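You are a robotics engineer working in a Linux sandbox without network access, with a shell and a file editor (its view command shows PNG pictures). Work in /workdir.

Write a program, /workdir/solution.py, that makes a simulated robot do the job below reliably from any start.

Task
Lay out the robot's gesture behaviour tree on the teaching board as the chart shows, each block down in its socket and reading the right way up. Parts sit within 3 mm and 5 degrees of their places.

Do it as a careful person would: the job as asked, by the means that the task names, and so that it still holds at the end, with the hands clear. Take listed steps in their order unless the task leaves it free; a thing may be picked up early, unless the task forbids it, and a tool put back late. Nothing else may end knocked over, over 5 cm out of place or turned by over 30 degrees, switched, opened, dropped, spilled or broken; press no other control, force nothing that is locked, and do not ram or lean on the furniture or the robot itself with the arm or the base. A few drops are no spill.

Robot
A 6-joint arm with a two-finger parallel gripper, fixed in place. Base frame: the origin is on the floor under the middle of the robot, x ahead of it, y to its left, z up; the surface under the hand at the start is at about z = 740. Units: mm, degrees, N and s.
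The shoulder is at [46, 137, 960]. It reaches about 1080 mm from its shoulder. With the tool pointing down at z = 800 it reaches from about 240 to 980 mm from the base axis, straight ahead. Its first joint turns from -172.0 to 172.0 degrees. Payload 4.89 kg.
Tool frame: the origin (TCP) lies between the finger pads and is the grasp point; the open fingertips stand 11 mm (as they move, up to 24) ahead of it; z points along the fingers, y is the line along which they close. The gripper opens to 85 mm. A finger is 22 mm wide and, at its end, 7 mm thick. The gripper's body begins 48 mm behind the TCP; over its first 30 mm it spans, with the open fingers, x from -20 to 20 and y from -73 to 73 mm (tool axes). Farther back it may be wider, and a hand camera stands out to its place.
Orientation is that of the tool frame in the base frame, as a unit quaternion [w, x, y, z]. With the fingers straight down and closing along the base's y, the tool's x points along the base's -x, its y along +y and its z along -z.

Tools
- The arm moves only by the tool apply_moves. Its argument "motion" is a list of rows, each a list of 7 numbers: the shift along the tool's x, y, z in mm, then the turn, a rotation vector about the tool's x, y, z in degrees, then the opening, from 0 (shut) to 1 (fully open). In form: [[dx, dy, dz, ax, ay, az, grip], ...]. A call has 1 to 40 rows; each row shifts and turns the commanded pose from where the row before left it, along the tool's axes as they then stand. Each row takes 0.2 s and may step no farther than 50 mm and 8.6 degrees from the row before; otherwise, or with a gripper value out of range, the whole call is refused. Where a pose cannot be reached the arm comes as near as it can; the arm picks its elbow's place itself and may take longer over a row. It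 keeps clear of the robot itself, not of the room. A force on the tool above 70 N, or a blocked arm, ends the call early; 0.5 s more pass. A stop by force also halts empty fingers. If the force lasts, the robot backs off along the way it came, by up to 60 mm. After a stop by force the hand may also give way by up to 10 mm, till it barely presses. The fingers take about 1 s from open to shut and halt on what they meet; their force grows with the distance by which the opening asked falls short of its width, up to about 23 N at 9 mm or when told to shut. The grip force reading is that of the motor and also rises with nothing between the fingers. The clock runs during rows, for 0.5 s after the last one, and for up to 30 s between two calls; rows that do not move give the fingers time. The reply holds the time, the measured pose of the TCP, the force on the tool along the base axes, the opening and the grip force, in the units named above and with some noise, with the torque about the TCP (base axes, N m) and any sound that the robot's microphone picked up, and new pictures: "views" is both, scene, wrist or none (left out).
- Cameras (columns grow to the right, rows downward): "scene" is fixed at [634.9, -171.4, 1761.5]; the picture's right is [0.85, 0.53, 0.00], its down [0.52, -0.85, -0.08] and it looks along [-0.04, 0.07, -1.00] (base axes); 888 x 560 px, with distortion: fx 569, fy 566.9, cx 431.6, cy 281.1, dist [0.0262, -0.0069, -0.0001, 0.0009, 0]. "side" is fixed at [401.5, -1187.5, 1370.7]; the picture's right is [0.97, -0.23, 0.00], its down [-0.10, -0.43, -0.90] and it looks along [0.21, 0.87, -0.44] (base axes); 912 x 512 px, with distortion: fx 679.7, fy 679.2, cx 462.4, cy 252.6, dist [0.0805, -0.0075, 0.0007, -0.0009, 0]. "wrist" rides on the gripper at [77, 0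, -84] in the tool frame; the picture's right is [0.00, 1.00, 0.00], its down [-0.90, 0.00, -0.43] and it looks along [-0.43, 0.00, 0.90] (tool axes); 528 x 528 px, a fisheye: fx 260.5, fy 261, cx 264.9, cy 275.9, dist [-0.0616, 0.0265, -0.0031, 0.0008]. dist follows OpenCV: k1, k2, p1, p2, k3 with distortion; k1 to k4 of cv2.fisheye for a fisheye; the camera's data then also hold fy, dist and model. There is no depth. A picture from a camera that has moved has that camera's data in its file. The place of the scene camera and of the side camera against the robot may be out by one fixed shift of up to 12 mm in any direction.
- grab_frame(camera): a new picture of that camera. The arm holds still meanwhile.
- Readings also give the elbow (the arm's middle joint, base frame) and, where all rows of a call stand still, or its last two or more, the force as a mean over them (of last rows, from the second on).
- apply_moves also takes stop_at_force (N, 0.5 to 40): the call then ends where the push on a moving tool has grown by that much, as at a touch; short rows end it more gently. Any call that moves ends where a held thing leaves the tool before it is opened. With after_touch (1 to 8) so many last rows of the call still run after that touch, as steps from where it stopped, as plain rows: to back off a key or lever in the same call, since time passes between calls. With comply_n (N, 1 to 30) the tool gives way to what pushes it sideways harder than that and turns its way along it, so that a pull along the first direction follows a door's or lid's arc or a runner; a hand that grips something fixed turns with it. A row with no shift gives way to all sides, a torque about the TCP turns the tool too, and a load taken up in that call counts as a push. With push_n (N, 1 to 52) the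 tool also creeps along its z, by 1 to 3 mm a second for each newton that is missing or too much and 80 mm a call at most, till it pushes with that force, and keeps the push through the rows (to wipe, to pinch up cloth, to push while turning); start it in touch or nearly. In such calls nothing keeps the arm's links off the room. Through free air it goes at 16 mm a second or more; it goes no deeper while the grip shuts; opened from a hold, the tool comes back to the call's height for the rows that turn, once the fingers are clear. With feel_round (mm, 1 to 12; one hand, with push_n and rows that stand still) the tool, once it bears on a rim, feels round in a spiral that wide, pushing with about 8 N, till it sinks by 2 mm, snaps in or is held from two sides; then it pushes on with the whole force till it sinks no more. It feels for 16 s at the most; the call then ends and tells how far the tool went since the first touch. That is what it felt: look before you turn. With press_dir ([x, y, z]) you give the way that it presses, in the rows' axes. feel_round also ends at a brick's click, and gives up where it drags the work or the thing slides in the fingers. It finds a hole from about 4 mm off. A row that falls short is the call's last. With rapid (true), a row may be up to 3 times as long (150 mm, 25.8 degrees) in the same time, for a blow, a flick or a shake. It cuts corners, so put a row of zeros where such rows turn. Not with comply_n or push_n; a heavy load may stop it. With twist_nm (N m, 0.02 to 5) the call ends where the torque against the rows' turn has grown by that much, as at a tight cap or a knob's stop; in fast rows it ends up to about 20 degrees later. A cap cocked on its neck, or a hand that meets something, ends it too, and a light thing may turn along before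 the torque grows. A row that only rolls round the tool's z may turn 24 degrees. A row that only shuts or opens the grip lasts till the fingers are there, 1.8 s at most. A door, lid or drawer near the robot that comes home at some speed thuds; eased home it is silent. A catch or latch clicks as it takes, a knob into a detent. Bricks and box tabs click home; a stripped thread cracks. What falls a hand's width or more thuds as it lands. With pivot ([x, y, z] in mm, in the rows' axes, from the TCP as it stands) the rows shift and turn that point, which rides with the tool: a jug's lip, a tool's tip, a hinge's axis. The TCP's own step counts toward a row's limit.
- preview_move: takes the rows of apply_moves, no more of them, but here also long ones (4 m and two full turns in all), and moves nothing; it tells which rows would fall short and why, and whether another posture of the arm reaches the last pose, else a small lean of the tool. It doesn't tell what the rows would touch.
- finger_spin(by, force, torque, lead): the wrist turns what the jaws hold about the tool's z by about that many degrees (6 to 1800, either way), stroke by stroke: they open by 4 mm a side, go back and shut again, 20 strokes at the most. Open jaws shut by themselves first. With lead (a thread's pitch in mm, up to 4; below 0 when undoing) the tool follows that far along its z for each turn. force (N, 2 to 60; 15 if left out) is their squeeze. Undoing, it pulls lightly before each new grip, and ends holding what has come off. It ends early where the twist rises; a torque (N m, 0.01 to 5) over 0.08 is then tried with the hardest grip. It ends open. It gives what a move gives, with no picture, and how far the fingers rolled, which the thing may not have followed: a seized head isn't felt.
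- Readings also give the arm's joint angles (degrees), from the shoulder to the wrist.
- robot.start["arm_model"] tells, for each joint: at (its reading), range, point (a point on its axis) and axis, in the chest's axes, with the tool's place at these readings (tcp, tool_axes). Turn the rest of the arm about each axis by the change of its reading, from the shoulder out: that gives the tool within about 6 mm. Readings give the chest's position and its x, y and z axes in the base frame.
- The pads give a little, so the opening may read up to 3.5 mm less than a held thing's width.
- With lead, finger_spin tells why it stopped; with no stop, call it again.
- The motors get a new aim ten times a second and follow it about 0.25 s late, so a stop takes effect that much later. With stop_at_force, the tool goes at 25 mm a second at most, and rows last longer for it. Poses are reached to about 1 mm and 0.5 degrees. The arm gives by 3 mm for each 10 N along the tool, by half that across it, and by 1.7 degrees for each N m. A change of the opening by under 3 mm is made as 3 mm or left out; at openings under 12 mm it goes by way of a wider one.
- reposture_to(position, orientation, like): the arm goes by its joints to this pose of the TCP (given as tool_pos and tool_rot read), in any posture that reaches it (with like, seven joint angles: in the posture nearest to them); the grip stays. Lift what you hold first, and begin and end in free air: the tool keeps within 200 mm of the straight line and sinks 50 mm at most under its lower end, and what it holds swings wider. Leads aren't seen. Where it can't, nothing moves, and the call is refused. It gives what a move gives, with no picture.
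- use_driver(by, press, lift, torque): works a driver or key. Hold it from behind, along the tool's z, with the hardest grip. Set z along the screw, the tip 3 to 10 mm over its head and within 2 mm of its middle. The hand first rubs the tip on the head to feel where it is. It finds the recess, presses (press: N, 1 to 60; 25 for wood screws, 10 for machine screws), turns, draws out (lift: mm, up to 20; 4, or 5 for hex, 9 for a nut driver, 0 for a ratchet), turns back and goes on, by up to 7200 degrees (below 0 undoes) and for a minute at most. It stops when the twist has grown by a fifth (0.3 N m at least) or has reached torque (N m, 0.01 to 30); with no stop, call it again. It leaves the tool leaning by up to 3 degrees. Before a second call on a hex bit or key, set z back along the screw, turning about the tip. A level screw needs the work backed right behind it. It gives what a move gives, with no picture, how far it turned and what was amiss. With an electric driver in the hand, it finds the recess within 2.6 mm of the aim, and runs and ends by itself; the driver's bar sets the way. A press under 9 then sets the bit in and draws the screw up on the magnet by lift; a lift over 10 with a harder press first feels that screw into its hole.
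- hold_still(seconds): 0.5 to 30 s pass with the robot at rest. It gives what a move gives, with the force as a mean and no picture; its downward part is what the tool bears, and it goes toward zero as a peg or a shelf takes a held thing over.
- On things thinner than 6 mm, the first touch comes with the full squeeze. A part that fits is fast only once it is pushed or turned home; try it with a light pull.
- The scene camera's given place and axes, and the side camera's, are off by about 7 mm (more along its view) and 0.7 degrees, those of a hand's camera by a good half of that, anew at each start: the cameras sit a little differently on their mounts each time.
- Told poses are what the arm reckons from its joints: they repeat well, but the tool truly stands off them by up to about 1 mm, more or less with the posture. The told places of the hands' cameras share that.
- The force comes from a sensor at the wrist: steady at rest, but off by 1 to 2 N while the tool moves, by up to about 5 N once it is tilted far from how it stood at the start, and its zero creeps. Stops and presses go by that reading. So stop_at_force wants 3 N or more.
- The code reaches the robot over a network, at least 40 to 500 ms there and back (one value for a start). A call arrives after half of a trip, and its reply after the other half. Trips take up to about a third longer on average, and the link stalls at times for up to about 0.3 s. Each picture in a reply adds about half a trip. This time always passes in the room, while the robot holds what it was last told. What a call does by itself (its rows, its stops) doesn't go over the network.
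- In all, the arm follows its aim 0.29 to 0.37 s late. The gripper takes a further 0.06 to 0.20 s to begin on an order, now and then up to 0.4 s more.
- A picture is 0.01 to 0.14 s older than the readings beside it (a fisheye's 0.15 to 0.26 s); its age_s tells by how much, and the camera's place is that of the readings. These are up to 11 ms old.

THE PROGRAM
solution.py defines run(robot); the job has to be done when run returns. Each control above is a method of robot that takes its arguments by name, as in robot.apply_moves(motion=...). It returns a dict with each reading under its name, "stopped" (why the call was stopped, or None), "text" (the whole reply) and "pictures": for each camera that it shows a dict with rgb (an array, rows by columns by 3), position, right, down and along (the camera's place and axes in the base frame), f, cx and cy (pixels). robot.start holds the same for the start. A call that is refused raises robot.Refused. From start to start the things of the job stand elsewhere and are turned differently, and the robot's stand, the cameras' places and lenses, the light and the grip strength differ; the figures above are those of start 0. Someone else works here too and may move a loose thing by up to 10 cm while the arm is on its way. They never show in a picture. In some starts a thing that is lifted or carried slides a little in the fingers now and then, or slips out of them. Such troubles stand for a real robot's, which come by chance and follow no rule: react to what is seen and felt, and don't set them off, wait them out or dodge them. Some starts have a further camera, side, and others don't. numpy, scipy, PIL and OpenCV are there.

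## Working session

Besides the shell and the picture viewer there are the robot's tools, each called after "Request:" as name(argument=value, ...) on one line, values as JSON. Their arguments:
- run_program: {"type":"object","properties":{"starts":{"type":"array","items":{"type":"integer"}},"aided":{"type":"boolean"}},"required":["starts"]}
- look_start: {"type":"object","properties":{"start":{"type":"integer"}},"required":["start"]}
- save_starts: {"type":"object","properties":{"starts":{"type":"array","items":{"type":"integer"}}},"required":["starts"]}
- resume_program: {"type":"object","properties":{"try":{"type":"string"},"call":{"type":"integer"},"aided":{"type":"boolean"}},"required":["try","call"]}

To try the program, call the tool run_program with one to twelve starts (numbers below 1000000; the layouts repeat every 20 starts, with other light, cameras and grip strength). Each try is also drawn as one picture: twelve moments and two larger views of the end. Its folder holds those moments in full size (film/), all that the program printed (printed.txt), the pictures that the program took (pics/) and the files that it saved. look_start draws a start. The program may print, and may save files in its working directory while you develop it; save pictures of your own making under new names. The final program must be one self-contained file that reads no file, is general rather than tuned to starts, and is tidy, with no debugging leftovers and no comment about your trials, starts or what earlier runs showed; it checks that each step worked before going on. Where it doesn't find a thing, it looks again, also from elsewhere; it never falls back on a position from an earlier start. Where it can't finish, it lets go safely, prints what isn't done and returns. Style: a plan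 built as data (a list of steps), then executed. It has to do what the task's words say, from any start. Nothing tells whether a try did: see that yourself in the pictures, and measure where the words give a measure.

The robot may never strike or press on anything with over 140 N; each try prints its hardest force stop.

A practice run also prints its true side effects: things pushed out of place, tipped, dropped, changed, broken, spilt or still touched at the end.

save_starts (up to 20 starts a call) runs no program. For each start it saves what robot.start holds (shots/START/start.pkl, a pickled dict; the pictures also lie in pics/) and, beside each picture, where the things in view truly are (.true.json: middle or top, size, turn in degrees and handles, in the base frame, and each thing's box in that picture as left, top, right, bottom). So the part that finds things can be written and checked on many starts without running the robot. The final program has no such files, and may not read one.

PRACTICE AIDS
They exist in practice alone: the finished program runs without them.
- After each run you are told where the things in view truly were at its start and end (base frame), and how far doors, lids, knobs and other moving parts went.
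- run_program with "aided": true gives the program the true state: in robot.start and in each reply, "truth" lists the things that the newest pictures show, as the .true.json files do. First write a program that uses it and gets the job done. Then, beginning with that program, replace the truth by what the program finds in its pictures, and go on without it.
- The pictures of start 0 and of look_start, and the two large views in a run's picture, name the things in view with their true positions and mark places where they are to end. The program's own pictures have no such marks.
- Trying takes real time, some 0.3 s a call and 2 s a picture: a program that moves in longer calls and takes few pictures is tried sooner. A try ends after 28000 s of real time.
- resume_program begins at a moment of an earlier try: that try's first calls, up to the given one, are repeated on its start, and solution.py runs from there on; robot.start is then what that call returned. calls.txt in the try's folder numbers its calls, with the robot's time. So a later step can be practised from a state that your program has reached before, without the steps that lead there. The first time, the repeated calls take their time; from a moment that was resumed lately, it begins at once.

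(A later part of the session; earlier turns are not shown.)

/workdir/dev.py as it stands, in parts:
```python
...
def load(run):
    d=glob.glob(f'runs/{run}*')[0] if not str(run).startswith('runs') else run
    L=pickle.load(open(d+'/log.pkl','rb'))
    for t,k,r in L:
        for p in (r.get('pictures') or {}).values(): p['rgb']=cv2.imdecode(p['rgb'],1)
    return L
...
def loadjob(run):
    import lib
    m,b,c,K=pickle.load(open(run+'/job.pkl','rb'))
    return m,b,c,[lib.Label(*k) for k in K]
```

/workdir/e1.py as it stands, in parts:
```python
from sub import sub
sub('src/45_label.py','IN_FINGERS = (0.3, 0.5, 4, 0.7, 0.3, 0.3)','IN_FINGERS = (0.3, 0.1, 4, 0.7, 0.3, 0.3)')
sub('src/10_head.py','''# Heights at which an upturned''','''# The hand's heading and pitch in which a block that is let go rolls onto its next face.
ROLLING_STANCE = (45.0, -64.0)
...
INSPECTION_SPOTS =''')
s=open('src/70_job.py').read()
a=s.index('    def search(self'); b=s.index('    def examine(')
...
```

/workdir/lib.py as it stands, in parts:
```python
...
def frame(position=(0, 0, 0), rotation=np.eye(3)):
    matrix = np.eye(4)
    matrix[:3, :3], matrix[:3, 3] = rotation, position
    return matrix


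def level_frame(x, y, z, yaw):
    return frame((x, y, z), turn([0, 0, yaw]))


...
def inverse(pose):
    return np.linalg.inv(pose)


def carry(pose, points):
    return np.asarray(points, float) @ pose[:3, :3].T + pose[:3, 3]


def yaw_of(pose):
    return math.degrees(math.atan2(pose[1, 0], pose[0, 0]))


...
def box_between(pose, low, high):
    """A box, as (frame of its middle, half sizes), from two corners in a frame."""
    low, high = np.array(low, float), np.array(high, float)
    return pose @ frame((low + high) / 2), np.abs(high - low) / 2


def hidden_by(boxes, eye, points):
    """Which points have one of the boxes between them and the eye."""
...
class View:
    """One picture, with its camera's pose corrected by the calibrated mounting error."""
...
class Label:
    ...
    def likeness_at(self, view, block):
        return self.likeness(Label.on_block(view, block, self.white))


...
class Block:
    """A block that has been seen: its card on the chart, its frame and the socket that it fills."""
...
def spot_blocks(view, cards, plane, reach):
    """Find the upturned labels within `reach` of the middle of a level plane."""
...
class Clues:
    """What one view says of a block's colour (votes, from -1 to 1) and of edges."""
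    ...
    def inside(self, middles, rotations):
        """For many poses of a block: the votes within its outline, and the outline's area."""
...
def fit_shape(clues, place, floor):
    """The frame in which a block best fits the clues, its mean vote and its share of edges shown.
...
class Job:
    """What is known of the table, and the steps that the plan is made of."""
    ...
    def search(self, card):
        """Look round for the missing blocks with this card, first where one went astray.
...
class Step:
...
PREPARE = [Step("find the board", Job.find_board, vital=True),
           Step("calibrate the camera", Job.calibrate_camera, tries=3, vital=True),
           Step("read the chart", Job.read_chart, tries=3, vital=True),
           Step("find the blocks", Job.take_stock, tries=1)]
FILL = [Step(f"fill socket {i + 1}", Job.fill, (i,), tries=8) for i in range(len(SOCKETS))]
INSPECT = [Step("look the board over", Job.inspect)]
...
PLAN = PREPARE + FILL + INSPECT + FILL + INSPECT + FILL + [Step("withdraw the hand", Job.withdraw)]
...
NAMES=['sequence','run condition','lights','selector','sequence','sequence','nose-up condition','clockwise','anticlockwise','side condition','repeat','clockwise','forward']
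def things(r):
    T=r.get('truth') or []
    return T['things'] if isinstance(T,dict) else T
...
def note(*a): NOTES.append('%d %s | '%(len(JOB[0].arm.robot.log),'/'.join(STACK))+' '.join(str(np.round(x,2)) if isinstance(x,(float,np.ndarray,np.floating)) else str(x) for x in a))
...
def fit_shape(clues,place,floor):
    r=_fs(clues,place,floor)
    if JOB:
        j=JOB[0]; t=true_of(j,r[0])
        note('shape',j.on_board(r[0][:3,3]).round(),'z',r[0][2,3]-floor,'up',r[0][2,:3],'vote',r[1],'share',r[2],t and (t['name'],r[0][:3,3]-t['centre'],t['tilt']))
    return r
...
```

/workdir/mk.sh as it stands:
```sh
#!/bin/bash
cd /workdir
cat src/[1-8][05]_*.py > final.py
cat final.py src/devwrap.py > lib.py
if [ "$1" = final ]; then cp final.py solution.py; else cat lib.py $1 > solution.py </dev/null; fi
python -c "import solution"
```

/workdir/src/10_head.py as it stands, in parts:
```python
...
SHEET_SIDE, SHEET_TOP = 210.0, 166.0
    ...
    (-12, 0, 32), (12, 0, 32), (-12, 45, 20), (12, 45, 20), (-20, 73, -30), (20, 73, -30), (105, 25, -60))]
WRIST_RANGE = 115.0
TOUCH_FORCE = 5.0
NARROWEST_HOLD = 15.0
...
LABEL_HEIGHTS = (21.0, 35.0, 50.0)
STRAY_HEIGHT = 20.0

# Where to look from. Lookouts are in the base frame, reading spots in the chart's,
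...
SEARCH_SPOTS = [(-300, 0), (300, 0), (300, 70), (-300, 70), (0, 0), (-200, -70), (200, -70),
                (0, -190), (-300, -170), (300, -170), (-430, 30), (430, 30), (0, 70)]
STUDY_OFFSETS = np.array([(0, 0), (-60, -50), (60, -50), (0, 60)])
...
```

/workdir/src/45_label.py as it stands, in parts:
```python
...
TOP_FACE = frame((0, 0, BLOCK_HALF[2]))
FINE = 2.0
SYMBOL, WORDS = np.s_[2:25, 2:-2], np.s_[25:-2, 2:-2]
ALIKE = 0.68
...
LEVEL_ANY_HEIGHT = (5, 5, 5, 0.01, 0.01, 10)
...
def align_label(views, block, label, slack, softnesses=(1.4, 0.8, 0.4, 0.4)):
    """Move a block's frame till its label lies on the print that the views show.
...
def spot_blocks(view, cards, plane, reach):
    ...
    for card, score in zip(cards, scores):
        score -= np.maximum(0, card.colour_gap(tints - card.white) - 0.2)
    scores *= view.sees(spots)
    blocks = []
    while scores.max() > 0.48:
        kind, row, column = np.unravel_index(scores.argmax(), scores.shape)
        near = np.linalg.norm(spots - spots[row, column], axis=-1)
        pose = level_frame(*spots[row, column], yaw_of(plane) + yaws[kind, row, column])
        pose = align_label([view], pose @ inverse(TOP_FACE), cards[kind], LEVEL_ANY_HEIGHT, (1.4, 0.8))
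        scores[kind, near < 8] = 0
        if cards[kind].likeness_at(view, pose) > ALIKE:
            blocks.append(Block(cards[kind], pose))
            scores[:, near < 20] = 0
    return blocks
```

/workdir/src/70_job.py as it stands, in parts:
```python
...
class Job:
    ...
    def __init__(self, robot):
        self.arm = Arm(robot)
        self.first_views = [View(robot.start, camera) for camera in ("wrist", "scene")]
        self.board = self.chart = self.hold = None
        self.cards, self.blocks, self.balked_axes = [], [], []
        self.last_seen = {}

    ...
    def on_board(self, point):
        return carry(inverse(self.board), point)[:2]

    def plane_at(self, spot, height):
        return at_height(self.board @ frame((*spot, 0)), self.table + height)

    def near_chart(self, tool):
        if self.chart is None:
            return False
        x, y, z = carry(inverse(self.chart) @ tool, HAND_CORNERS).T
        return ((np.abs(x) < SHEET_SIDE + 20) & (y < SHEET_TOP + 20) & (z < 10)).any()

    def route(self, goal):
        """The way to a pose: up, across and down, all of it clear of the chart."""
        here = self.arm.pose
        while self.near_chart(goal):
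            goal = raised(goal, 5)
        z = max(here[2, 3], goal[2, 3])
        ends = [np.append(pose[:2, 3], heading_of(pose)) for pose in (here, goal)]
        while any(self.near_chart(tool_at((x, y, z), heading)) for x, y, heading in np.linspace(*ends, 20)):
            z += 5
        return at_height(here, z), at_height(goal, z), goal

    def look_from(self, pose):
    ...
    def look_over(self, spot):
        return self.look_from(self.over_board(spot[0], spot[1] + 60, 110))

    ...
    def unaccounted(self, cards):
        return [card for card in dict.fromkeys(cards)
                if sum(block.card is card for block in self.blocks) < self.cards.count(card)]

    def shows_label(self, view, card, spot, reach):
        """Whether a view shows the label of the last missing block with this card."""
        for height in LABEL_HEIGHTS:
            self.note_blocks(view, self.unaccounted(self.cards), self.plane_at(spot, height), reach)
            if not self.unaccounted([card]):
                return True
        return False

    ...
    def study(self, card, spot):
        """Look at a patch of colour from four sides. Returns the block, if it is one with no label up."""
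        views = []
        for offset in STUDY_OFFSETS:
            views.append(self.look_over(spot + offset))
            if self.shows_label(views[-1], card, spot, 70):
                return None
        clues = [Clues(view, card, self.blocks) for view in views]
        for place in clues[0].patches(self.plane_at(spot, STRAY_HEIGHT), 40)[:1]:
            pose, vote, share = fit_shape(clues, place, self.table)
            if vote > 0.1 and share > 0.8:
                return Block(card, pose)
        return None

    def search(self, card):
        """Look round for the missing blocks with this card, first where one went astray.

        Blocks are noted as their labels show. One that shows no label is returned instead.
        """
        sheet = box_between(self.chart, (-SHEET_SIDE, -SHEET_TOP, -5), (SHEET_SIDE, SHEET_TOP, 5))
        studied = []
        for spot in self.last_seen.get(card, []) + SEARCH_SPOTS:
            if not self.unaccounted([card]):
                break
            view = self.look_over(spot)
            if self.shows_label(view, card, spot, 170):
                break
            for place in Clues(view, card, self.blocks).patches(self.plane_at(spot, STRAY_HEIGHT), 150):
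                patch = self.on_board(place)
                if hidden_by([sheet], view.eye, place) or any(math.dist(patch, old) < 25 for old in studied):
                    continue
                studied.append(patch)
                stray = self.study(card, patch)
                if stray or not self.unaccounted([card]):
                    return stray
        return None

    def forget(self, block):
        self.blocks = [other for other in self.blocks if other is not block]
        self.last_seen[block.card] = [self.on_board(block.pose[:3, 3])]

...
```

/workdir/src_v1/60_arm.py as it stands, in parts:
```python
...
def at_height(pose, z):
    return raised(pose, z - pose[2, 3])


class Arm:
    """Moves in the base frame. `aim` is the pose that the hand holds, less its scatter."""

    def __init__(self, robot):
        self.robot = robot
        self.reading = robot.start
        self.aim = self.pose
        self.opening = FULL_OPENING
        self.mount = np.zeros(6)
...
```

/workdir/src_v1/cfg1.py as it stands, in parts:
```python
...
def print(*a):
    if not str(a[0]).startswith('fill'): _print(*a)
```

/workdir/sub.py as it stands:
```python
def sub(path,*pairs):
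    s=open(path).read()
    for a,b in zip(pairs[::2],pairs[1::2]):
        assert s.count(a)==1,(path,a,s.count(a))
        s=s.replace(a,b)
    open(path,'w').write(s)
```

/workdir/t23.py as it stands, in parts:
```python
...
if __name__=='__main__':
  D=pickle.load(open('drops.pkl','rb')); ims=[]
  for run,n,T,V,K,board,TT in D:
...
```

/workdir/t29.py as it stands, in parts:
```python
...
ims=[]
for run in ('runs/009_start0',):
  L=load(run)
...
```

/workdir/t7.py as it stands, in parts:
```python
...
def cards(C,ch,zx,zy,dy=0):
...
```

View /workdir/v/a.png

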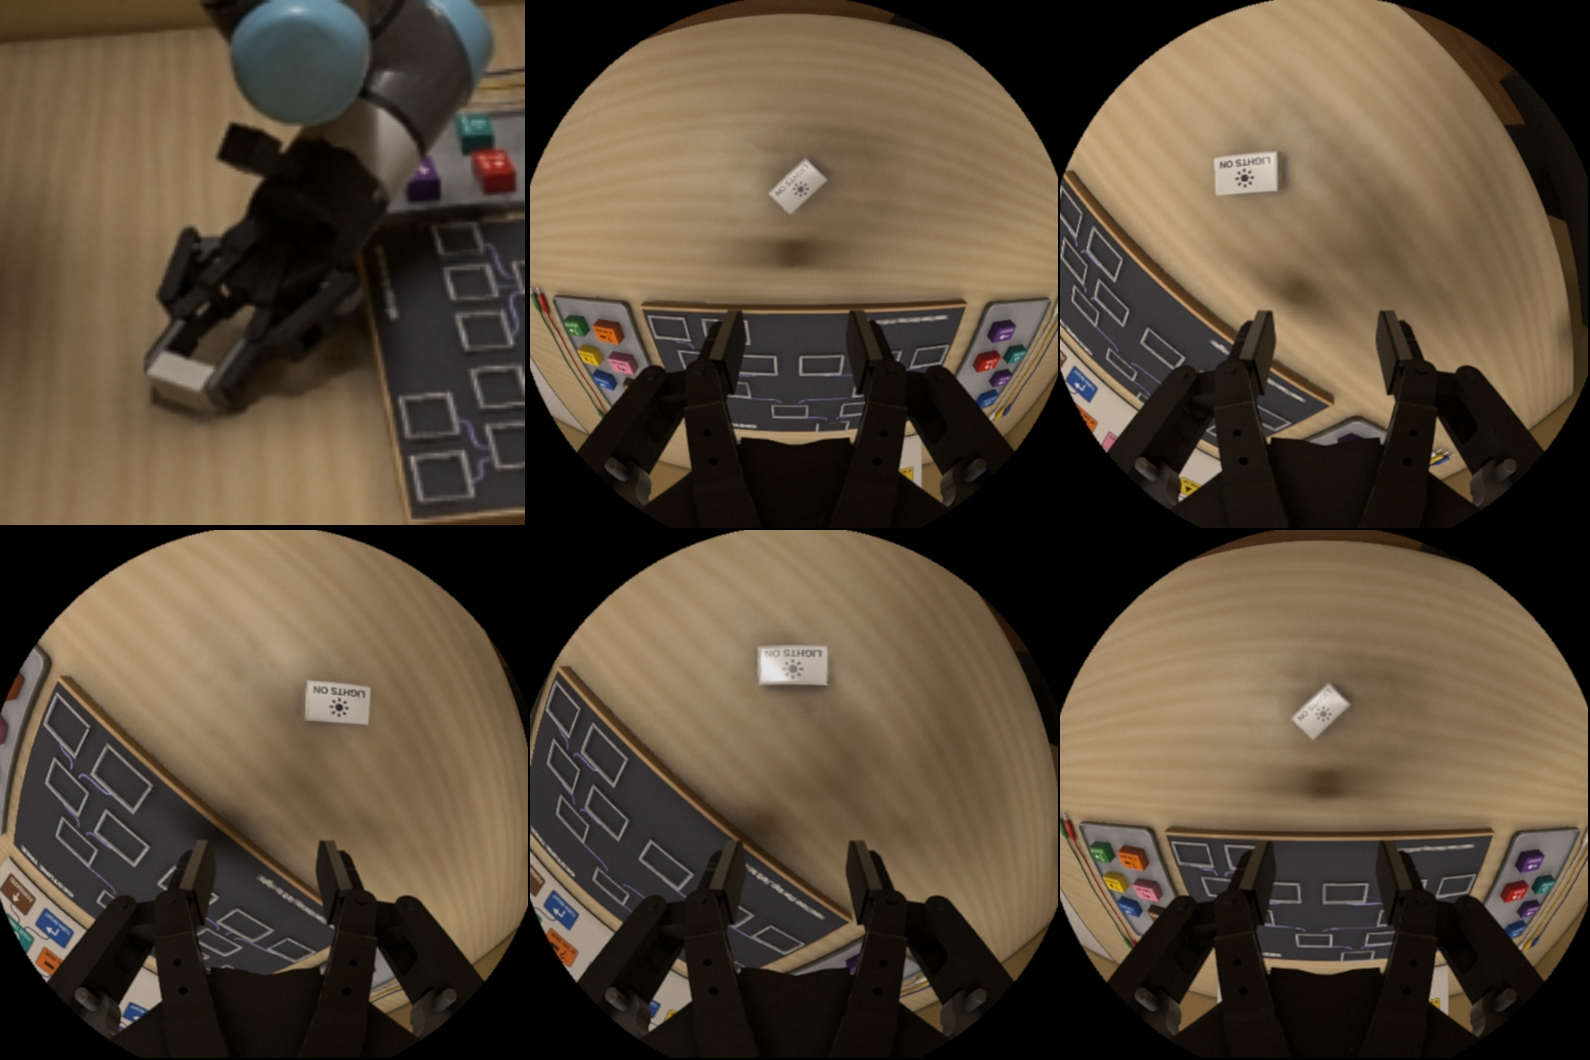

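```bash
cd /workdir && cat > t30.py <<'E'
from lib import *
from dev import *
import lib
run='runs/009_start18'; L=load(run); mount,board,chart,K=loadjob(run)
T=[t for t in things(L[77][2]) if t['name']=='lights block'][0]; print(T['centre'],T['yaw'])
al=lib.align_label
def al2(views,block,label,slack,s=(1.4,.8,.4,.4)):
    p=al(views,block,label,slack,s); print('   try',block[:3,3],round(yaw_of(block)),'->',p[:3,3],round(yaw_of(p)),round(label.likeness_at(views[0],p),2)); return p
lib.align_label=al2
for i in (77,78,79,80,82,83):
    v=View(L[i][2],mount=mount)
    for h in (21,35,50) if i in (77,82) else (18,):
        print(i,h); b=spot_blocks(v,[K[2]],frame((*T['centre'][:2],board[2,3]-19+h)),110)
E
python t30.py
```

```text
[356.0, -280.0, 749.0] -45.0
77 21
   try [ 356.  -280.   751.4] -50 -> [ 356.26 -279.93  747.73] -45 0.92
77 35
   try [ 358.  -275.   765.4] 140 -> [ 357.55 -275.86  771.84] 135 0.66
77 50
   try [ 357.  -276.   780.4] 140 -> [ 357.03 -276.09  776.29] 135 0.6
78 18
   try [ 357.  -280.   748.4] -50 -> [ 356.22 -279.64  749.23] -45 0.98
79 18
   try [ 356.  -280.   748.4] -40 -> [ 356.27 -280.15  749.41] -45 0.99
80 18
   try [ 356.  -280.   748.4] -40 -> [ 356.15 -279.86  748.38] -45 0.91
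82 21
   try [ 360.  -275.   751.4] 140 -> [ 358.68 -274.9   766.21] 136 0.67
82 35
   try [ 359.  -275.   765.4] 140 -> [ 358.09 -275.06  773.04] 136 0.63
82 50
   try [ 357.  -275.   780.4] 140 -> [ 357.56 -275.13  778.07] 136 0.54
83 18
   try [ 357.  -280.   748.4] -50 -> [ 356.21 -279.54  749.38] -45 0.98
```

```bash
cd /workdir && cat > e2.py <<'E'
from sub import sub
sub('src/45_label.py','''        pose = align_label([view], pose @ inverse(TOP_FACE), cards[kind], LEVEL_ANY_HEIGHT, (1.4, 0.8))
''','''        pose = max((align_label([view], guess @ inverse(TOP_FACE), cards[kind], LEVEL_ANY_HEIGHT, (1.4, 0.8))
                    for guess in (pose, pose @ HALF_TURN_ABOUT_SYMBOL)),
                   key=lambda pose: cards[kind].likeness_at(view, pose))
''','''FINE = 2.0
''','''HALF_TURN_ABOUT_SYMBOL = level_frame(0, 6.5, 0, 180)
FINE = 2.0
''')
E
python e2.py; cat > src/cfg3.py <<'E'

VIEWS={}
_lo=Job.look_over
def lo(job,spot):
    k=tuple(np.round(np.array(spot)/8))
    if k not in VIEWS: VIEWS[k]=_lo(job,spot)
    return VIEWS[k]
_st=Job.study
def st(job,card,spot):
    note('study',NAMES[job.cards.index(card)],np.round(spot)); _st(job,card,spot)
def phantom(job,i):
    Job.look_over=lo; Job.study=st
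    card=job.cards[i]; job.cards.append(card); job.search(card); job.cards.pop()
PH=[Step('phantom',phantom,(i,),1) for i in (0,1,2,3,6,7,8,9,10,12)]
PLAN[:]=PREPARE+FILL[::2]+PH+PLAN[-1:]
E
./mk.sh src/cfg3.py; python t30.py
```

```text
[356.0, -280.0, 749.0] -45.0
77 21
   try [ 356.  -280.   751.4] -50 -> [ 356.26 -279.93  747.73] -45 0.92
   try [ 360.98 -275.82  751.4 ] 130 -> [ 358.24 -275.64  765.83] 135 0.71
77 35
   try [ 358.  -275.   765.4] 140 -> [ 357.55 -275.86  771.84] 135 0.66
   try [ 353.82 -279.98  765.4 ] -40 -> [ 356.16 -279.97  748.25] -44 0.92
77 50
   try [ 357.  -276.   780.4] 140 -> [ 357.03 -276.09  776.29] 135 0.6
   try [ 352.82 -280.98  780.4 ] -40 -> [ 350.06 -281.44  791.6 ] -30 0.1
78 18
   try [ 357.  -280.   748.4] -50 -> [ 356.22 -279.64  749.23] -45 0.98
   try [ 361.98 -275.82  748.4 ] 130 -> [ 356.25 -271.98  763.61] 137 0.66
79 18
   try [ 356.  -280.   748.4] -40 -> [ 356.27 -280.15  749.41] -45 0.99
   try [ 360.18 -275.02  748.4 ] 140 -> [ 363.67 -280.17  766.59] 133 0.59
80 18
   try [ 356.  -280.   748.4] -40 -> [ 356.15 -279.86  748.38] -45 0.91
   try [ 360.18 -275.02  748.4 ] 140 -> [ 361.06 -274.06  762.7 ] 134 0.66
82 21
   try [ 360.  -275.   751.4] 140 -> [ 358.68 -274.9   766.21] 136 0.67
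   try [ 355.82 -279.98  751.4 ] -40 -> [ 356.35 -279.9   748.63] -44 0.86
82 35
   try [ 359.  -275.   765.4] 140 -> [ 358.09 -275.06  773.04] 136 0.63
   try [ 354.82 -279.98  765.4 ] -40 -> [ 352.77 -280.37  767.88] -31 0.04
82 50
   try [ 357.  -275.   780.4] 140 -> [ 357.56 -275.13  778.07] 136 0.54
   try [ 352.82 -279.98  780.4 ] -40 -> [ 349.64 -280.11  800.02] -37 0.07
83 18
   try [ 357.  -280.   748.4] -50 -> [ 356.21 -279.54  749.38] -45 0.98
   try [ 361.98 -275.82  748.4 ] 130 -> [ 356.59 -272.72  762.7 ] 136 0.71
```

Request:
run_program(starts=[19,18,3], aided=true)

```text
start 19: the program ran to its end; ended at 918 s after 252 calls; force stops 0; side effects: none; picture: runs/010_start19/film.png
truly, at the start (base frame, mm): teaching board middle [601.0, -113.0, 749.0], turned -88.0 degrees; sequence block middle [563.0, 156.0, 753.0], turned -93.0 degrees; run condition block middle [618.0, 153.0, 753.0], turned -92.0 degrees; lights block middle [672.0, 150.0, 753.0], turned -90.0 degrees; selector block middle [563.0, -442.0, 753.0], turned -87.0 degrees; sequence block middle [677.0, 222.0, 753.0], turned -99.0 degrees; sequence block middle [727.0, 146.0, 753.0], turned -93.0 degrees; nose-up condition block middle [618.0, -442.0, 753.0], turned -89.0 degrees; clockwise block middle [673.0, -442.0, 753.0], turned -94.0 degrees; anticlockwise block middle [618.0, -370.0, 753.0], turned -89.0 degrees; side condition block middle [563.0, -370.0, 753.0], turned -92.0 degrees; repeat block middle [622.0, 225.0, 753.0], turned -97.0 degrees; clockwise block middle [732.0, 218.0, 753.0], turned -89.0 degrees; forward block middle [673.0, -370.0, 753.0], turned -93.0 degrees; block tray middle [645.0, -406.0, 746.0], turned -90.0 degrees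; red jack plug middle [532.0, -531.0, 746.0], turned -90.0 degrees
truly, at the end (base frame, mm): teaching board middle [601.0, -113.0, 749.0], turned -88.0 degrees; sequence block middle [598.0, -33.0, 763.0], turned -88.0 degrees; run condition block middle [618.0, 153.0, 753.0], turned -92.0 degrees; lights block middle [643.0, -41.0, 763.0], turned -87.0 degrees; selector block middle [563.0, -442.0, 753.0], turned -87.0 degrees; sequence block middle [677.0, 222.0, 753.0], turned -99.0 degrees; sequence block middle [689.0, -69.0, 763.0], turned -88.0 degrees; nose-up condition block middle [550.0, 30.0, 763.0], turned -88.0 degrees; clockwise block middle [673.0, -442.0, 753.0], turned -94.0 degrees; anticlockwise block middle [555.0, -100.0, 763.0], turned -87.0 degrees; side condition block middle [563.0, -370.0, 753.0], turned -92.0 degrees; repeat block middle [560.0, -234.0, 763.0], turned -88.0 degrees; clockwise block middle [732.0, 218.0, 753.0], turned -89.0 degrees; forward block middle [516.0, -261.0, 763.0], turned -88.0 degrees; red jack plug middle [838.0, -531.0, 746.0], turned -90.0 degrees; stop block middle [728.0, -370.0, 753.0], turned -94.0 degrees
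phantom: the arm did not reach its goal
phantom: the arm did not reach its goal
withdraw the hand: the arm did not reach its goal
withdraw the hand: the arm did not reach its goal
Not done: sockets [2, 4, 6, 8, 10, 12] lack their blocks.
TRUTH [1, 3, 5, 7, 9, 11] cpu 404

start 18: the program ran to its end; ended at 1085 s after 226 calls; force stops 0; side effects: none; picture: runs/010_start18/film.png
truly, at the start (base frame, mm): teaching board middle [580.0, -267.0, 749.0], turned -89.0 degrees; sequence block middle [513.0, 0.0, 753.0], turned -89.0 degrees; run condition block middle [568.0, 0.0, 753.0], turned -88.0 degrees; lights block middle [623.0, 0.0, 753.0], turned -87.0 degrees; selector block middle [513.0, -592.0, 753.0], turned -87.0 degrees; sequence block middle [623.0, 72.0, 753.0], turned -95.0 degrees; sequence block middle [678.0, 0.0, 753.0], turned -90.0 degrees; nose-up condition block middle [568.0, -592.0, 753.0], turned -89.0 degrees; clockwise block middle [623.0, -592.0, 753.0], turned -93.0 degrees; anticlockwise block middle [568.0, -520.0, 753.0], turned -89.0 degrees; side condition block middle [513.0, -520.0, 753.0], turned -92.0 degrees; repeat block middle [568.0, 72.0, 753.0], turned -94.0 degrees; clockwise block middle [678.0, 72.0, 753.0], turned -85.0 degrees; forward block middle [623.0, -520.0, 753.0], turned -93.0 degrees; node tray middle [595.0, 36.0, 746.0], turned -90.0 degrees; white patch lead middle [635.0, 160.0, 743.0]
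truly, at the end (base frame, mm): teaching board middle [580.0, -267.0, 749.0], turned -89.0 degrees; sequence block middle [579.0, -187.0, 763.0], turned -89.0 degrees; run condition block middle [568.0, 0.0, 753.0], turned -88.0 degrees; lights block middle [624.0, -196.0, 763.0], turned -89.0 degrees; selector block middle [513.0, -592.0, 753.0], turned -87.0 degrees; sequence block middle [623.0, 72.0, 753.0], turned -95.0 degrees; sequence block middle [670.0, -226.0, 763.0], turned -89.0 degrees; nose-up condition block middle [533.0, -123.0, 763.0], turned -90.0 degrees; clockwise block middle [623.0, -592.0, 753.0], turned -93.0 degrees; anticlockwise block middle [535.0, -253.0, 763.0], turned -89.0 degrees; side condition block middle [513.0, -520.0, 753.0], turned -92.0 degrees; repeat block middle [537.0, -388.0, 763.0], turned -90.0 degrees; clockwise block middle [678.0, 72.0, 753.0], turned -85.0 degrees; forward block middle [492.0, -413.0, 763.0], turned -90.0 degrees; red patch lead middle [635.0, -680.0, 743.0]; green patch lead middle [635.0, -710.0, 743.0]
phantom: the arm did not reach its goal
phantom: the arm did not reach its goal
phantom: the arm did not reach its goal
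phantom: the arm did not reach its goal
phantom: the arm did not reach its goal
phantom: the arm did not reach its goal
phantom: the arm did not reach its goal
phantom: the arm did not reach its goal
phantom: the arm did not reach its goal
phantom: the arm did not reach its goal
withdraw the hand: the arm did not reach its goal
withdraw the hand: the arm did not reach its goal
Not done: sockets [2, 4, 6, 8, 10, 12] lack their blocks.
TRUTH [1, 3, 5, 7, 9, 11] cpu 783

start 3: the program ran to its end; ended at 1254 s after 255 calls; force stops 0; side effects: none; picture: runs/010_start3/film.png
truly, at the start (base frame, mm): teaching board middle [652.0, -198.0, 749.0], turned -87.0 degrees; sequence block middle [563.0, 50.0, 753.0], turned -89.0 degrees; run condition block middle [618.0, 50.0, 753.0], turned -88.0 degrees; lights block middle [673.0, 50.0, 753.0], turned -87.0 degrees; selector block middle [563.0, -542.0, 753.0], turned -87.0 degrees; sequence block middle [673.0, 122.0, 753.0], turned -95.0 degrees; sequence block middle [728.0, 50.0, 753.0], turned -90.0 degrees; nose-up condition block middle [618.0, -542.0, 753.0], turned -89.0 degrees; clockwise block middle [673.0, -542.0, 753.0], turned -93.0 degrees; anticlockwise block middle [618.0, -470.0, 753.0], turned -89.0 degrees; side condition block middle [563.0, -470.0, 753.0], turned -92.0 degrees; repeat block middle [618.0, 122.0, 753.0], turned -94.0 degrees; clockwise block middle [728.0, 122.0, 753.0], turned -85.0 degrees; forward block middle [673.0, -470.0, 753.0], turned -93.0 degrees; red jack plug middle [532.0, -631.0, 746.0], turned -90.0 degrees; green jack plug middle [532.0, -659.0, 746.0], turned -90.0 degrees
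truly, at the end (base frame, mm): teaching board middle [652.0, -198.0, 749.0], turned -87.0 degrees; sequence block middle [648.0, -118.0, 763.0], turned -87.0 degrees; run condition block middle [618.0, 50.0, 753.0], turned -88.0 degrees; lights block middle [694.0, -126.0, 763.0], turned -87.0 degrees; selector block middle [563.0, -542.0, 753.0], turned -87.0 degrees; sequence block middle [673.0, 122.0, 753.0], turned -95.0 degrees; sequence block middle [740.0, -154.0, 763.0], turned -87.0 degrees; nose-up condition block middle [600.0, -55.0, 763.0], turned -87.0 degrees; clockwise block middle [673.0, -542.0, 753.0], turned -93.0 degrees; anticlockwise block middle [606.0, -185.0, 763.0], turned -88.0 degrees; side condition block middle [563.0, -470.0, 753.0], turned -92.0 degrees; repeat block middle [612.0, -320.0, 763.0], turned -87.0 degrees; clockwise block middle [728.0, 122.0, 753.0], turned -85.0 degrees; forward block middle [569.0, -347.0, 763.0], turned -87.0 degrees; red patch lead middle [685.0, -630.0, 743.0]; red jack plug middle [838.0, -631.0, 746.0], turned -90.0 degrees
phantom: the arm did not reach its goal
phantom: the arm did not reach its goal
phantom: the arm did not reach its goal
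phantom: the arm did not reach its goal
phantom: the arm did not reach its goal
phantom: the arm did not reach its goal
phantom: the arm did not reach its goal
phantom: the arm did not reach its goal
phantom: the arm did not reach its goal
phantom: the arm did not reach its goal
withdraw the hand: the arm did not reach its goal
withdraw the hand: the arm did not reach its goal
Not done: sockets [2, 4, 6, 8, 10, 12] lack their blocks.
TRUTH [1, 3, 5, 7, 9, 11] cpu 902
```

```bash
cd /workdir; grep -h -E "phantom|shape|study|TROUBLE" runs/010_start3/txt.txt | cut -c1-170 | head -70; cat > t31.py <<'E'
from lib import *
from dev import *
import sys
L=load(sys.argv[1])
n=0
for i,(t,k,r) in enumerate(L):
    if 'short' in r.get('text','') or 'reach' in r.get('text',''):
        n+=1
        if n<5:
            print(i,t,np.array(L[i-1][2]['tool_pos']),np.array(r['tool_pos']),r['joint angles'],r['stopped']); print('   ',r['text'][:500])
print(n,[ (np.array(r['tool_pos']),r['joint angles']) for t,k,r in L[-3:]])
E
python t31.py runs/010_start3;python t31.py runs/010_start19
```

```text
123 search | TROUBLE the arm did not reach its goal
124 search | study run condition [432. 150.]
125 search/study | TROUBLE the arm did not reach its goal
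125 search | TROUBLE the arm did not reach its goal
126 search | study lights [-354.   78.]
130 search/study | shape [-339.  116.] z 19.61 up [ 0.26 -0.82 -0.52] vote 0.1 share 0.54 ('clockwise block', array([24.55865066, 24.15019854,  6.42031401]), 0)
130 search | study lights [-406.  -92.]
134 search/study | shape [-362.  -92.] z 15.1 up [-0.3  -0.01 -0.95] vote 0.29 share 0.47 ('run condition block', array([-73.51968377, 109.79152699,   1.90171851]), 0)
134 search | study lights [-196.   82.]
138 search/study | shape [-189.   39.] z 12.66 up [-0.03  0.17 -0.98] vote 0.37 share 0.56 ('run condition block', array([ 64.13003143, -57.22977222,  -0.52982231]), 0)
138 search | study lights [-200.  -78.]
142 search/study | shape [-192.  -81.] z 16.92 up [ 0.12 -0.65 -0.75] vote 0.42 share 0.51 ('nose-up condition block', array([-37.42369217,  45.44671025,  -6.26862476]), 
142 search | study lights [-204.  -44.]
146 search/study | shape [-191.  -36.] z 16.56 up [0.09 0.71 0.7 ] vote 0.41 share 0.54 ('nose-up condition block', array([ 7.17851429, 46.65186819, -6.6289032 ]), 0)
146 search | study lights [-202.   26.]
150 search/study | shape [-190.   47.] z 14.87 up [ 0.   -0.7  -0.72] vote 0.34 share 0.55 ('run condition block', array([ 72.37708089, -55.23751474,   1.67244014]), 0)
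150 search | study lights [-288.   22.]
154 search | study lights [-292.  -28.]
158 search/study | shape [-273.   -2.] z 20.12 up [ 0.58 -0.09  0.81] vote 0.01 share 0.33 ('run condition block', array([19.54658319, 24.81079272,  6.9301836 ]), 0)
158 search | study lights [-280.   82.]
162 search | study lights [-364.   34.]
166 search/study | shape [-357.   78.] z 22.09 up [-0.75 -0.1   0.65] vote 0.16 share 0.47 ('clockwise block', array([-13.63534585,  40.89624724,   8.90087542]), 0)
166 search | study lights [328.  90.]
170 search/study | TROUBLE the arm did not reach its goal
170 search | TROUBLE the arm did not reach its goal
171 search | study selector [ 450. -140.]
175 search/study | shape [ 451. -134.] z 24.08 up [0.95 0.31 0.09] vote -0.41 share 0.57 ('selector block', array([ -24.52806442, -112.38175139,   10.88671562]), 0)
176 search | TROUBLE the arm did not reach its goal
177 search | study nose-up condition [-434.  -90.]
181 search/study | shape [-439.  -91.] z 24.02 up [ 0.83 -0.55  0.09] vote -0.25 share 0.56 ('sequence block', array([-131.64857917,  114.83691565,   10.82235542]), 0)
181 search | study nose-up condition [-422.  184.]
185 search/study | shape [-434.  196.] z 24.12 up [-0.89 -0.46 -0.05] vote -0.27 share 0.58 ('clockwise block', array([101.06468078, 123.09615823,  10.92779374]), 0)
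186 search | TROUBLE the arm did not reach its goal
187 search | study clockwise [-450.  184.]
191 search/study | shape [-455.  197.] z 24.14 up [ 0.88 -0.47 -0.1 ] vote -0.33 share 0.6 ('clockwise block', array([100.41078922, 143.89438712,  10.94519219]), 0)
191 search | study clockwise [-470.  -86.]
195 search/study | shape [-470.  -92.] z 23.48 up [ 0.93  0.36 -0.06] vote -0.35 share 0.57 ('sequence block', array([-134.17946275,  145.95887775,   10.28717381]), 0)
196 search | TROUBLE the arm did not reach its goal
197 search | study anticlockwise [-240.  -22.]
201 search/study | shape [-250.  -23.] z 14.08 up [-0.14  0.14  0.98] vote -0.14 share 0.87 ('run condition block', array([-0.44693726,  1.0946267 ,  0.88346198]), 0)
201 search | study anticlockwise [ 270. -102.]
206 search | TROUBLE the arm did not reach its goal
208 search | TROUBLE the arm did not reach its goal
210 search | TROUBLE the arm did not reach its goal
211 search | study forward [186.  56.]
215 search | study forward [186.  22.]
219 search | study forward [186. -90.]
223 search | study forward [186. -34.]
225 search | study forward [186.  98.]
229 search | study forward [-190. -102.]
233 search | study forward [-184.    6.]
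237 search/study | shape [-185.  -13.] z 23.24 up [ 0.64 -0.77  0.06] vote -0.45 share 0.47 ('nose-up condition block', array([31.26493956, 41.61603935,  0.04945575]), 0)
237 search | study forward [214.   4.]
241 search | study forward [254. -98.]
245 search/study | shape [ 267. -100.] z 12.4 up [ 0.05 -0.16 -0.99] vote -0.34 share 0.88 ('side condition block', array([ 0.93162439,  1.00726621, -0.79826658]), 0)
245 search | study forward [  -2. -128.]
250 search | TROUBLE the arm did not reach its goal
252 withdraw | TROUBLE the arm did not reach its goal
254 withdraw | TROUBLE the arm did not reach its goal
122 search [725.  235.3 867.6] [ 758.8 -590.   867.9] [-48.6, 78.9, 0.0, 1.1, 80.3, 89.9, -51.1] None
    time_s: 361.6
tool_pos: [758.8, -590.0, 867.9]
tool_rot: [0.003, -0.022, 1.0, -0.001]
contact_force: [-0.6, 0.1, 0.3]
torque: [-0.01, -0.07, 0.01]
width: 52.0
finger_force: 0.1
joint angles: [-48.6, 78.9, 0.0, 1.1, 80.3, 89.9, -51.1]
elbow: [340.9, -307.9, 1042.0]
out of reach, approached as far as the arm can: row 23 (row 23: joint 3 at its end (1 is at the shoulder); short by 35.0 mm and 0.0 degrees)
joints allow a turn about the tool's z of: [220.0, -120.0]
chest position: [0.0, 0.0, 960.0]
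c
124 search/study [ 759.  -589.7  868.1] [ 760.6 -588.7  869.2] [-48.5, 78.8, 0.0, 1.2, 80.5, 89.8, -51.0] None
    time_s: 375.8
tool_pos: [760.6, -588.7, 869.2]
tool_rot: [0.004, -0.022, 1.0, -0.003]
contact_force: [-0.3, 0.5, 0.3]
torque: [-0.07, -0.04, 0.02]
width: 52.0
finger_force: 0.1
joint angles: [-48.5, 78.8, 0.0, 1.2, 80.5, 89.8, -51.0]
elbow: [342.1, -308.0, 1042.2]
out of reach, approached as far as the arm can: row 2 (row 2: joint 3 at its end (1 is at the shoulder); short by 30.0 mm and 0.0 degrees)
joints allow a turn about the tool's z of: [220.0, -120.0]
chest position: [0.0, 0.0, 960.0]
che
166 search/study [789.8 172.6 868.7] [ 815.2 -513.1  870.4] [-42.6, 77.4, 0.0, 3.8, 81.5, 90.0, -44.9] None
    time_s: 533.5
tool_pos: [815.2, -513.1, 870.4]
tool_rot: [0.001, -0.02, 1.0, -0.002]
contact_force: [-0.8, -0.3, 0.4]
torque: [0.03, -0.07, 0.0]
width: 52.0
finger_force: 0.0
joint angles: [-42.6, 77.4, 0.0, 3.8, 81.5, 90.0, -44.9]
elbow: [370.1, -276.0, 1052.9]
out of reach, approached as far as the arm can: row 19 (row 19: joint 3 at its end (1 is at the shoulder); short by 6.0 mm and 0.0 degrees)
joints allow a turn about the tool's z of: [220.0, -130.0]
chest position: [0.0, -0.1, 960.0]
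che
168 search/study [ 763.8 -460.7  869.4] [ 768.2 -576.5  868.9] [-47.6, 77.4, 0.0, 4.1, 81.7, 90.0, -50.4] None
    time_s: 538.9
tool_pos: [768.2, -576.5, 868.9]
tool_rot: [0.001, -0.024, 1.0, -0.002]
contact_force: [-0.7, 0.2, 0.6]
torque: [-0.05, -0.08, 0.0]
width: 52.0
finger_force: 0.0
joint angles: [-47.6, 77.4, 0.0, 4.1, 81.7, 90.0, -50.4]
elbow: [344.8, -301.0, 1053.1]
out of reach, approached as far as the arm can: row 5 (row 5: joint 3 at its end (1 is at the shoulder); short by 5.0 mm and 0.0 degrees)
joints allow a turn about the tool's z of: [220.0, -120.0]
chest position: [0.0, -0.1, 960.0]
ches
14 [(array([ 752.4, -592.1,  891.8]), [-49.1, 77.2, 0.0, 1.2, 79.0, 89.7, -51.9]), (array([ 752.3, -592.3,  892. ]), [-49.1, 77.2, 0.0, 1.2, 79.0, 89.7, -51.9]), (array([ 752.3, -592.3,  892. ]), [-49.1, 77.2, 0.0, 1.2, 79.0, 89.7, -51.9])]
189 search/study [ 778.  -489.3  868.6] [ 862.4 -437.7  868. ] [-37.0, 77.4, 0.0, 4.3, 82.1, 90.1, -39.2] None
    time_s: 595.5
tool_pos: [862.4, -437.7, 868.0]
tool_rot: [0.003, -0.019, 1.0, -0.003]
contact_force: [-0.7, 0.1, 0.5]
torque: [-0.03, -0.07, 0.01]
width: 52.6
finger_force: 0.0
joint angles: [-37.0, 77.4, 0.0, 4.3, 82.1, 90.1, -39.2]
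elbow: [394.8, -244.0, 1053.0]
out of reach, approached as far as the arm can: row 5 (row 5: joint 3 at its end (1 is at the shoulder); short by 27.0 mm and 0.0 degrees)
joints allow a turn about the tool's z of: [210.0, -130.0]
chest position: [0.1, 0.2, 960.1]
che
246 search/study [ 791.3 -465.2  867.9] [ 874.7 -412.6  867.6] [-35.3, 78.9, 0.0, 1.1, 80.2, 90.1, -37.7] None
    time_s: 911.0
tool_pos: [874.7, -412.6, 867.6]
tool_rot: [0.0, -0.021, 1.0, -0.001]
contact_force: [0.2, -0.1, 0.4]
torque: [0.03, 0.08, 0.03]
width: 52.6
finger_force: 0.2
joint angles: [-35.3, 78.9, 0.0, 1.1, 80.2, 90.1, -37.7]
elbow: [405.1, -235.1, 1042.2]
out of reach, approached as far as the arm can: row 5 (row 5: joint 3 at its end (1 is at the shoulder); short by 27.0 mm and 0.0 degrees)
joints allow a turn about the tool's z of: [210.0, -130.0]
chest position: [0.1, 0.2, 960.1]
chest a
248 withdraw [ 874.7 -412.6  867.6] [ 873.8 -412.2  879.7] [-35.3, 78.0, 0.0, 1.3, 79.6, 90.1, -37.7] None
    time_s: 913.9
tool_pos: [873.8, -412.2, 879.7]
tool_rot: [0.002, -0.021, 1.0, -0.003]
contact_force: [-0.2, -0.5, 0.1]
torque: [0.07, -0.01, 0.02]
width: 85.0
finger_force: 0.0
joint angles: [-35.3, 78.0, 0.0, 1.3, 79.6, 90.1, -37.7]
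elbow: [403.0, -234.3, 1047.8]
out of reach, approached as far as the arm can: row 1 (row 1: joint 3 at its end (1 is at the shoulder); short by 25.0 mm and 0.0 degrees)
joints allow a turn about the tool's z of: [210.0, -130.0]
chest position: [0.1, 0.2, 960.1]
che
250 withdraw [ 873.8 -412.2  879.7] [ 872.4 -411.5  891.9] [-35.3, 77.2, 0.0, 1.2, 79.0, 90.1, -37.7] None
    time_s: 916.0
tool_pos: [872.4, -411.5, 891.9]
tool_rot: [0.004, -0.021, 1.0, -0.003]
contact_force: [0.1, -0.6, -0.1]
torque: [0.08, 0.04, 0.04]
width: 85.0
finger_force: 0.2
joint angles: [-35.3, 77.2, 0.0, 1.2, 79.0, 90.1, -37.7]
elbow: [402.0, -233.8, 1053.9]
out of reach, approached as far as the arm can: row 1 (row 1: joint 3 at its end (1 is at the shoulder); short by 21.0 mm and 0.0 degrees)
joints allow a turn about the tool's z of: [210.0, -130.0]
chest position: [0.1, 0.2, 960.1]
ches
4 [(array([ 872.4, -411.5,  891.9]), [-35.3, 77.2, 0.0, 1.2, 79.0, 90.1, -37.7]), (array([ 872.5, -411.4,  892. ]), [-35.3, 77.2, 0.0, 1.2, 79.0, 90.1, -37.7]), (array([ 872.5, -411.4,  892. ]), [-35.3, 77.2, 0.0, 1.2, 79.0, 90.1, -37.7])]
```

```bash
cd /workdir && for s in 19 18 3; do python - <<E
import re
last=None;n=0
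for l in open('runs/010_start$s/txt.txt'):
    m=re.search(r'\| study (.*?) \[',l)
    if m: last=m.group(1); n+=1
    m=re.search(r'shape (\[.*?\]).*vote (\S+) share (\S+)',l)
    if m and (float(m.group(2))>-.15 and float(m.group(3))>.5): print($s,last,m.group(1),m.group(2),m.group(3))
print(n,'studies')
E
done; python - <<'E'
from dev import *
for s in glob.glob('shots/*/start.pkl'):
    r=pickle.load(open(s,'rb')); print(s.split('/')[1],r['chest position'],np.round(r['arm_model']['point'][0]),np.array(r['chest axes'])[0],end='; ')
E
```

```text
19 lights [-208.  -24.] 0.09 0.51
19 lights [-238.   13.] 0.06 0.55
19 lights [263. 116.] 0.15 0.92
19 anticlockwise [-265.   28.] -0.07 0.87
32 studies
18 lights [-376.  -82.] 0.33 0.51
23 studies
3 lights [-339.  116.] 0.1 0.54
3 lights [-189.   39.] 0.37 0.56
3 lights [-192.  -81.] 0.42 0.51
3 lights [-191.  -36.] 0.41 0.54
3 lights [-190.   47.] 0.34 0.55
3 anticlockwise [-250.  -23.] -0.14 0.87
29 studies
3 [0.0, 0.0, 960.0] [60.  0.  0.] [1. 0. 0.]; 8 [0.1, -0.1, 959.9] [60.  0.  0.] [1. 0. 0.]; 5 [0.1, 0.2, 960.1] [60.  0.  0.] [1. 0. 0.]; 17 [0.1, 0.1, 959.9] [60.  0.  0.] [1. 0. 0.]; 9 [-0.0, -0.1, 959.9] [60.  0.  0.] [1. 0. 0.]; 2 [0.0, -0.1, 960.0] [60.  0.  0.] [1. 0. 0.]; 11 [0.1, -0.0, 960.1] [60.  0.  0.] [1. 0. 0.]; 13 [-0.1, -0.0, 959.8] [60.  0.  0.] [1. 0. 0.]; 6 [0.1, -0.0, 959.8] [60.  0.  0.] [1. 0. 0.]; 14 [0.0, -0.1, 960.1] [60.  0.  0.] [1. 0. 0.]; 19 [0.1, 0.2, 960.1] [60.  0.  0.] [1. 0. 0.]; 7 [0.0, 0.1, 960.1] [60.  0.  0.] [1. 0. 0.]; 0 [-0.1, 0.0, 960.0] [60.  0.  0.] [1. 0. 0.]; 10 [-0.1, 0.0, 960.1] [60.  0.  0.] [1. 0. 0.]; 18 [-0.0, -0.2, 960.1] [60.  0.  0.] [1. 0. 0.]; 15 [0.0, -0.2, 959.8] [60.  0.  0.] [1. 0. 0.]; 12 [0.1, -0.1, 960.0] [60.  0.  0.] [1. 0. 0.]; 16 [-0.0, 0.3, 960.0] [60.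  0.  0.] [1. 0. 0.]; 4 [-0.0, -0.1, 959.9] [60.  0.  0.] [1. 0. 0.]; 1 [-0.1, -0.2, 959.9] [60.  0.  0.] [1. 0. 0.]; 
```

```bash
cd /workdir && cat > t32.py <<'E'
from lib import *
from dev import *
import re
def pv(C,pose):
    return np.array([(lambda a:a[0][0]/a[1][0])(c.inside(pose[None,:3,3],pose[None,:3,:3])) for c in C])
D=pickle.load(open('drops.pkl','rb'))
for run,n,T,V,K,board,TT in D:
    card=K[n]; table=board[2,3]-19
    ign=[Block(K[NAMES.index(t['name'][:-6])],level_frame(*t['centre'],t['yaw'])) for t in TT if t['name'][:-6] in NAMES and t['tilt']<3]
    C=[Clues(v,card,ign) for v in V]
    pose,g,e=fit_shape(C,np.array(T['centre']),table); print(NAMES[n],round(g,2),round(e,2),pv(C,pose))
for run in ('runs/009_start0','runs/009_start18','runs/010_start19'):
    L=load(run); mount,board,chart,K=loadjob(run); last=None
    for l in open(run+'/txt.txt'):
        m=re.search(r'\| study (.*?) \[',l)
        if m: last=NAMES.index(m.group(1))
        m=re.search(r'^(\d+) (\S+) \| shape \[(.*?)\].*vote (\S+) share (\S+)',l)
        if m and float(m.group(4))>-.1 and float(m.group(5))>.7:
            n=int(m.group(2)[4:].split('/')[0]) if m.group(2).startswith('fill') else last
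            i=int(m.group(1)); V=[View(L[j][2],mount=mount) for j in range(i-4,i)]
            C=[Clues(v,K[n],[]) for v in V]
            p=carry(board,[*map(float,m.group(3).split()),-5])
            pose,g,e=fit_shape(C,p,board[2,3]-19); print(run[5:],NAMES[n],round(g,2),round(e,2),pv(C,pose))
E
python t32.py
```

```text
sequence 0.72 0.92 [0.7  0.79 0.73 0.66]
clockwise 0.76 0.89 [0.79 0.7  0.8  0.72]
sequence 0.58 0.9 [0.41 0.5  0.62 0.75]
nose-up condition 0.21 0.98 [0.26 0.4  0.19 0.01]
clockwise 0.35 0.92 [0.15 0.55 0.31 0.41]
repeat 0.68 0.95 [0.68 0.66 0.69 0.67]
sequence 0.58 0.89 [0.37 0.73 0.8  0.41]
side condition 0.62 0.92 [0.65 0.63 0.7  0.48]
repeat 0.66 0.94 [0.68 0.71 0.62 0.63]
forward 0.54 0.98 [0.69 0.65 0.23 0.58]
009_start0 lights 0.77 0.85 [0.88 0.75 0.64 0.84]
009_start0 lights 0.8 0.78 [0.85 0.8  0.73 0.82]
009_start0 lights 0.74 0.85 [0.86 0.74 0.59 0.84]
009_start0 forward 0.33 0.87 [ 0.25 -0.05  0.3   0.74]
009_start0 forward 0.31 0.92 [ 0.18 -0.08  0.34  0.75]
009_start0 forward 0.37 0.9 [ 0.19 -0.01  0.44  0.78]
009_start18 lights 0.81 0.8 [0.9  0.77 0.79 0.81]
009_start18 lights 0.82 0.84 [0.85 0.81 0.83 0.81]
009_start18 lights 0.77 0.82 [0.84 0.81 0.8  0.63]
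009_start18 lights 0.8 0.81 [0.86 0.76 0.81 0.77]
009_start18 forward 0.46 0.84 [0.26 0.13 0.62 0.75]
009_start18 forward 0.47 0.9 [0.44 0.18 0.44 0.78]
009_start18 forward 0.45 0.88 [0.28 0.09 0.56 0.78]
010_start19 lights 0.15 0.93 [0.15 0.16 0.08 0.21]
010_start19 anticlockwise -0.06 0.85 [ 0.22 -0.52 -0.5   0.65]
```

```bash
cd /workdir && cat > e3.py <<'E'
from sub import sub
sub('src/10_head.py','''WRIST_RANGE = 115.0
''','''FIRST_AXIS = np.array([60.0, 0.0])
WRIST_RANGE = 115.0
''','''STRAY_HEIGHT = 20.0
''','''
# How high the middle of a fallen block is taken to lie, and how far it may have tumbled.
STRAY_HEIGHT = 20.0
STRAY_RANGE = 220.0
''')
sub('src/60_arm.py','''class Arm:''','''def within_reach(pose):
    """A pose of the upright hand, drawn in or pushed out to where the arm can hold it."""
    radial = pose[:2, 3] - FIRST_AXIS
    distance = np.linalg.norm(radial)
    allowed = np.clip(distance, 230, 1115 - pose[2, 3] / 4)
    return frame((*radial * (allowed / distance - 1), 0)) @ pose


class Arm:''')
sub('src/70_job.py','''        here = self.arm.pose
        while self.near_chart(goal):''','''        here, goal = self.arm.pose, within_reach(goal)
        while self.near_chart(goal):''',
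'''        return at_height(here, z), at_height(goal, z), goal
''','''        return [within_reach(pose) for pose in (at_height(here, z), at_height(goal, z), goal)]
''',
'''        self.cards, self.blocks, self.balked_axes = [], [], []
''','''        self.cards, self.blocks, self.balked_axes, self.sought_in_vain = [], [], [], []
''',
'vote > 0.1 and share > 0.8','vote > 0.1 and share > 0.7',
'''        self.last_seen[block.card] = [self.on_board(block.pose[:3, 3])]''','''        self.last_seen[block.card] = self.on_board(block.pose[:3, 3])''')
s=open('src/70_job.py').read()
a=s.index('    def search(self'); b=s.index('    def forget(')
s=s[:a]+'''    def colour_patches(self, view, card, spot):
        """Places near where a block with this card went astray, at which a view shows its colour."""
        sheet = box_between(self.chart, (-SHEET_SIDE, -SHEET_TOP, -5), (SHEET_SIDE, SHEET_TOP, 5))
        places = Clues(view, card, self.blocks).patches(self.plane_at(spot, STRAY_HEIGHT), 150)
        patches = [self.on_board(place) for place in places if not hidden_by([sheet], view.eye, place)]
        return [patch for patch in patches if math.dist(patch, self.last_seen.get(card, patch)) < STRAY_RANGE]

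    def search(self, card):
        """Look round for the missing blocks with this card, first where one went astray.

        Blocks are noted as their labels show. One that shows no label is returned instead.
        """
        if not self.unaccounted([card]) or self.sought_in_vain.count(card) > 2:
            return None
        nearby = self.last_seen[card] + STUDY_OFFSETS if card in self.last_seen else []
        studied = []
        for spot in (*nearby, *SEARCH_SPOTS):
            view = self.look_over(spot)
            if self.shows_label(view, card, spot, 170):
                return None
            for patch in self.colour_patches(view, card, spot):
                if all(math.dist(patch, other) > 25 for other in studied):
                    studied.append(patch)
                    stray = self.study(card, patch)
                    if stray or not self.unaccounted([card]):
                        return stray
        self.sought_in_vain.append(card)
        return None

'''+s[b:]
open('src/70_job.py','w').write(s)
E
python e3.py; cat > src/cfg1.py <<'E'
DROP_AT=range(13); HARSH=0.4
PLAN[:]=PREPARE+FILL+INSPECT+FILL+PLAN[-1:]
_print=print
def print(*a):
    if not str(a[0]).startswith('fill'): _print(*a)
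E
./mk.sh "src/inject.py src/cfg1.py"
```

```text
(no output)
```

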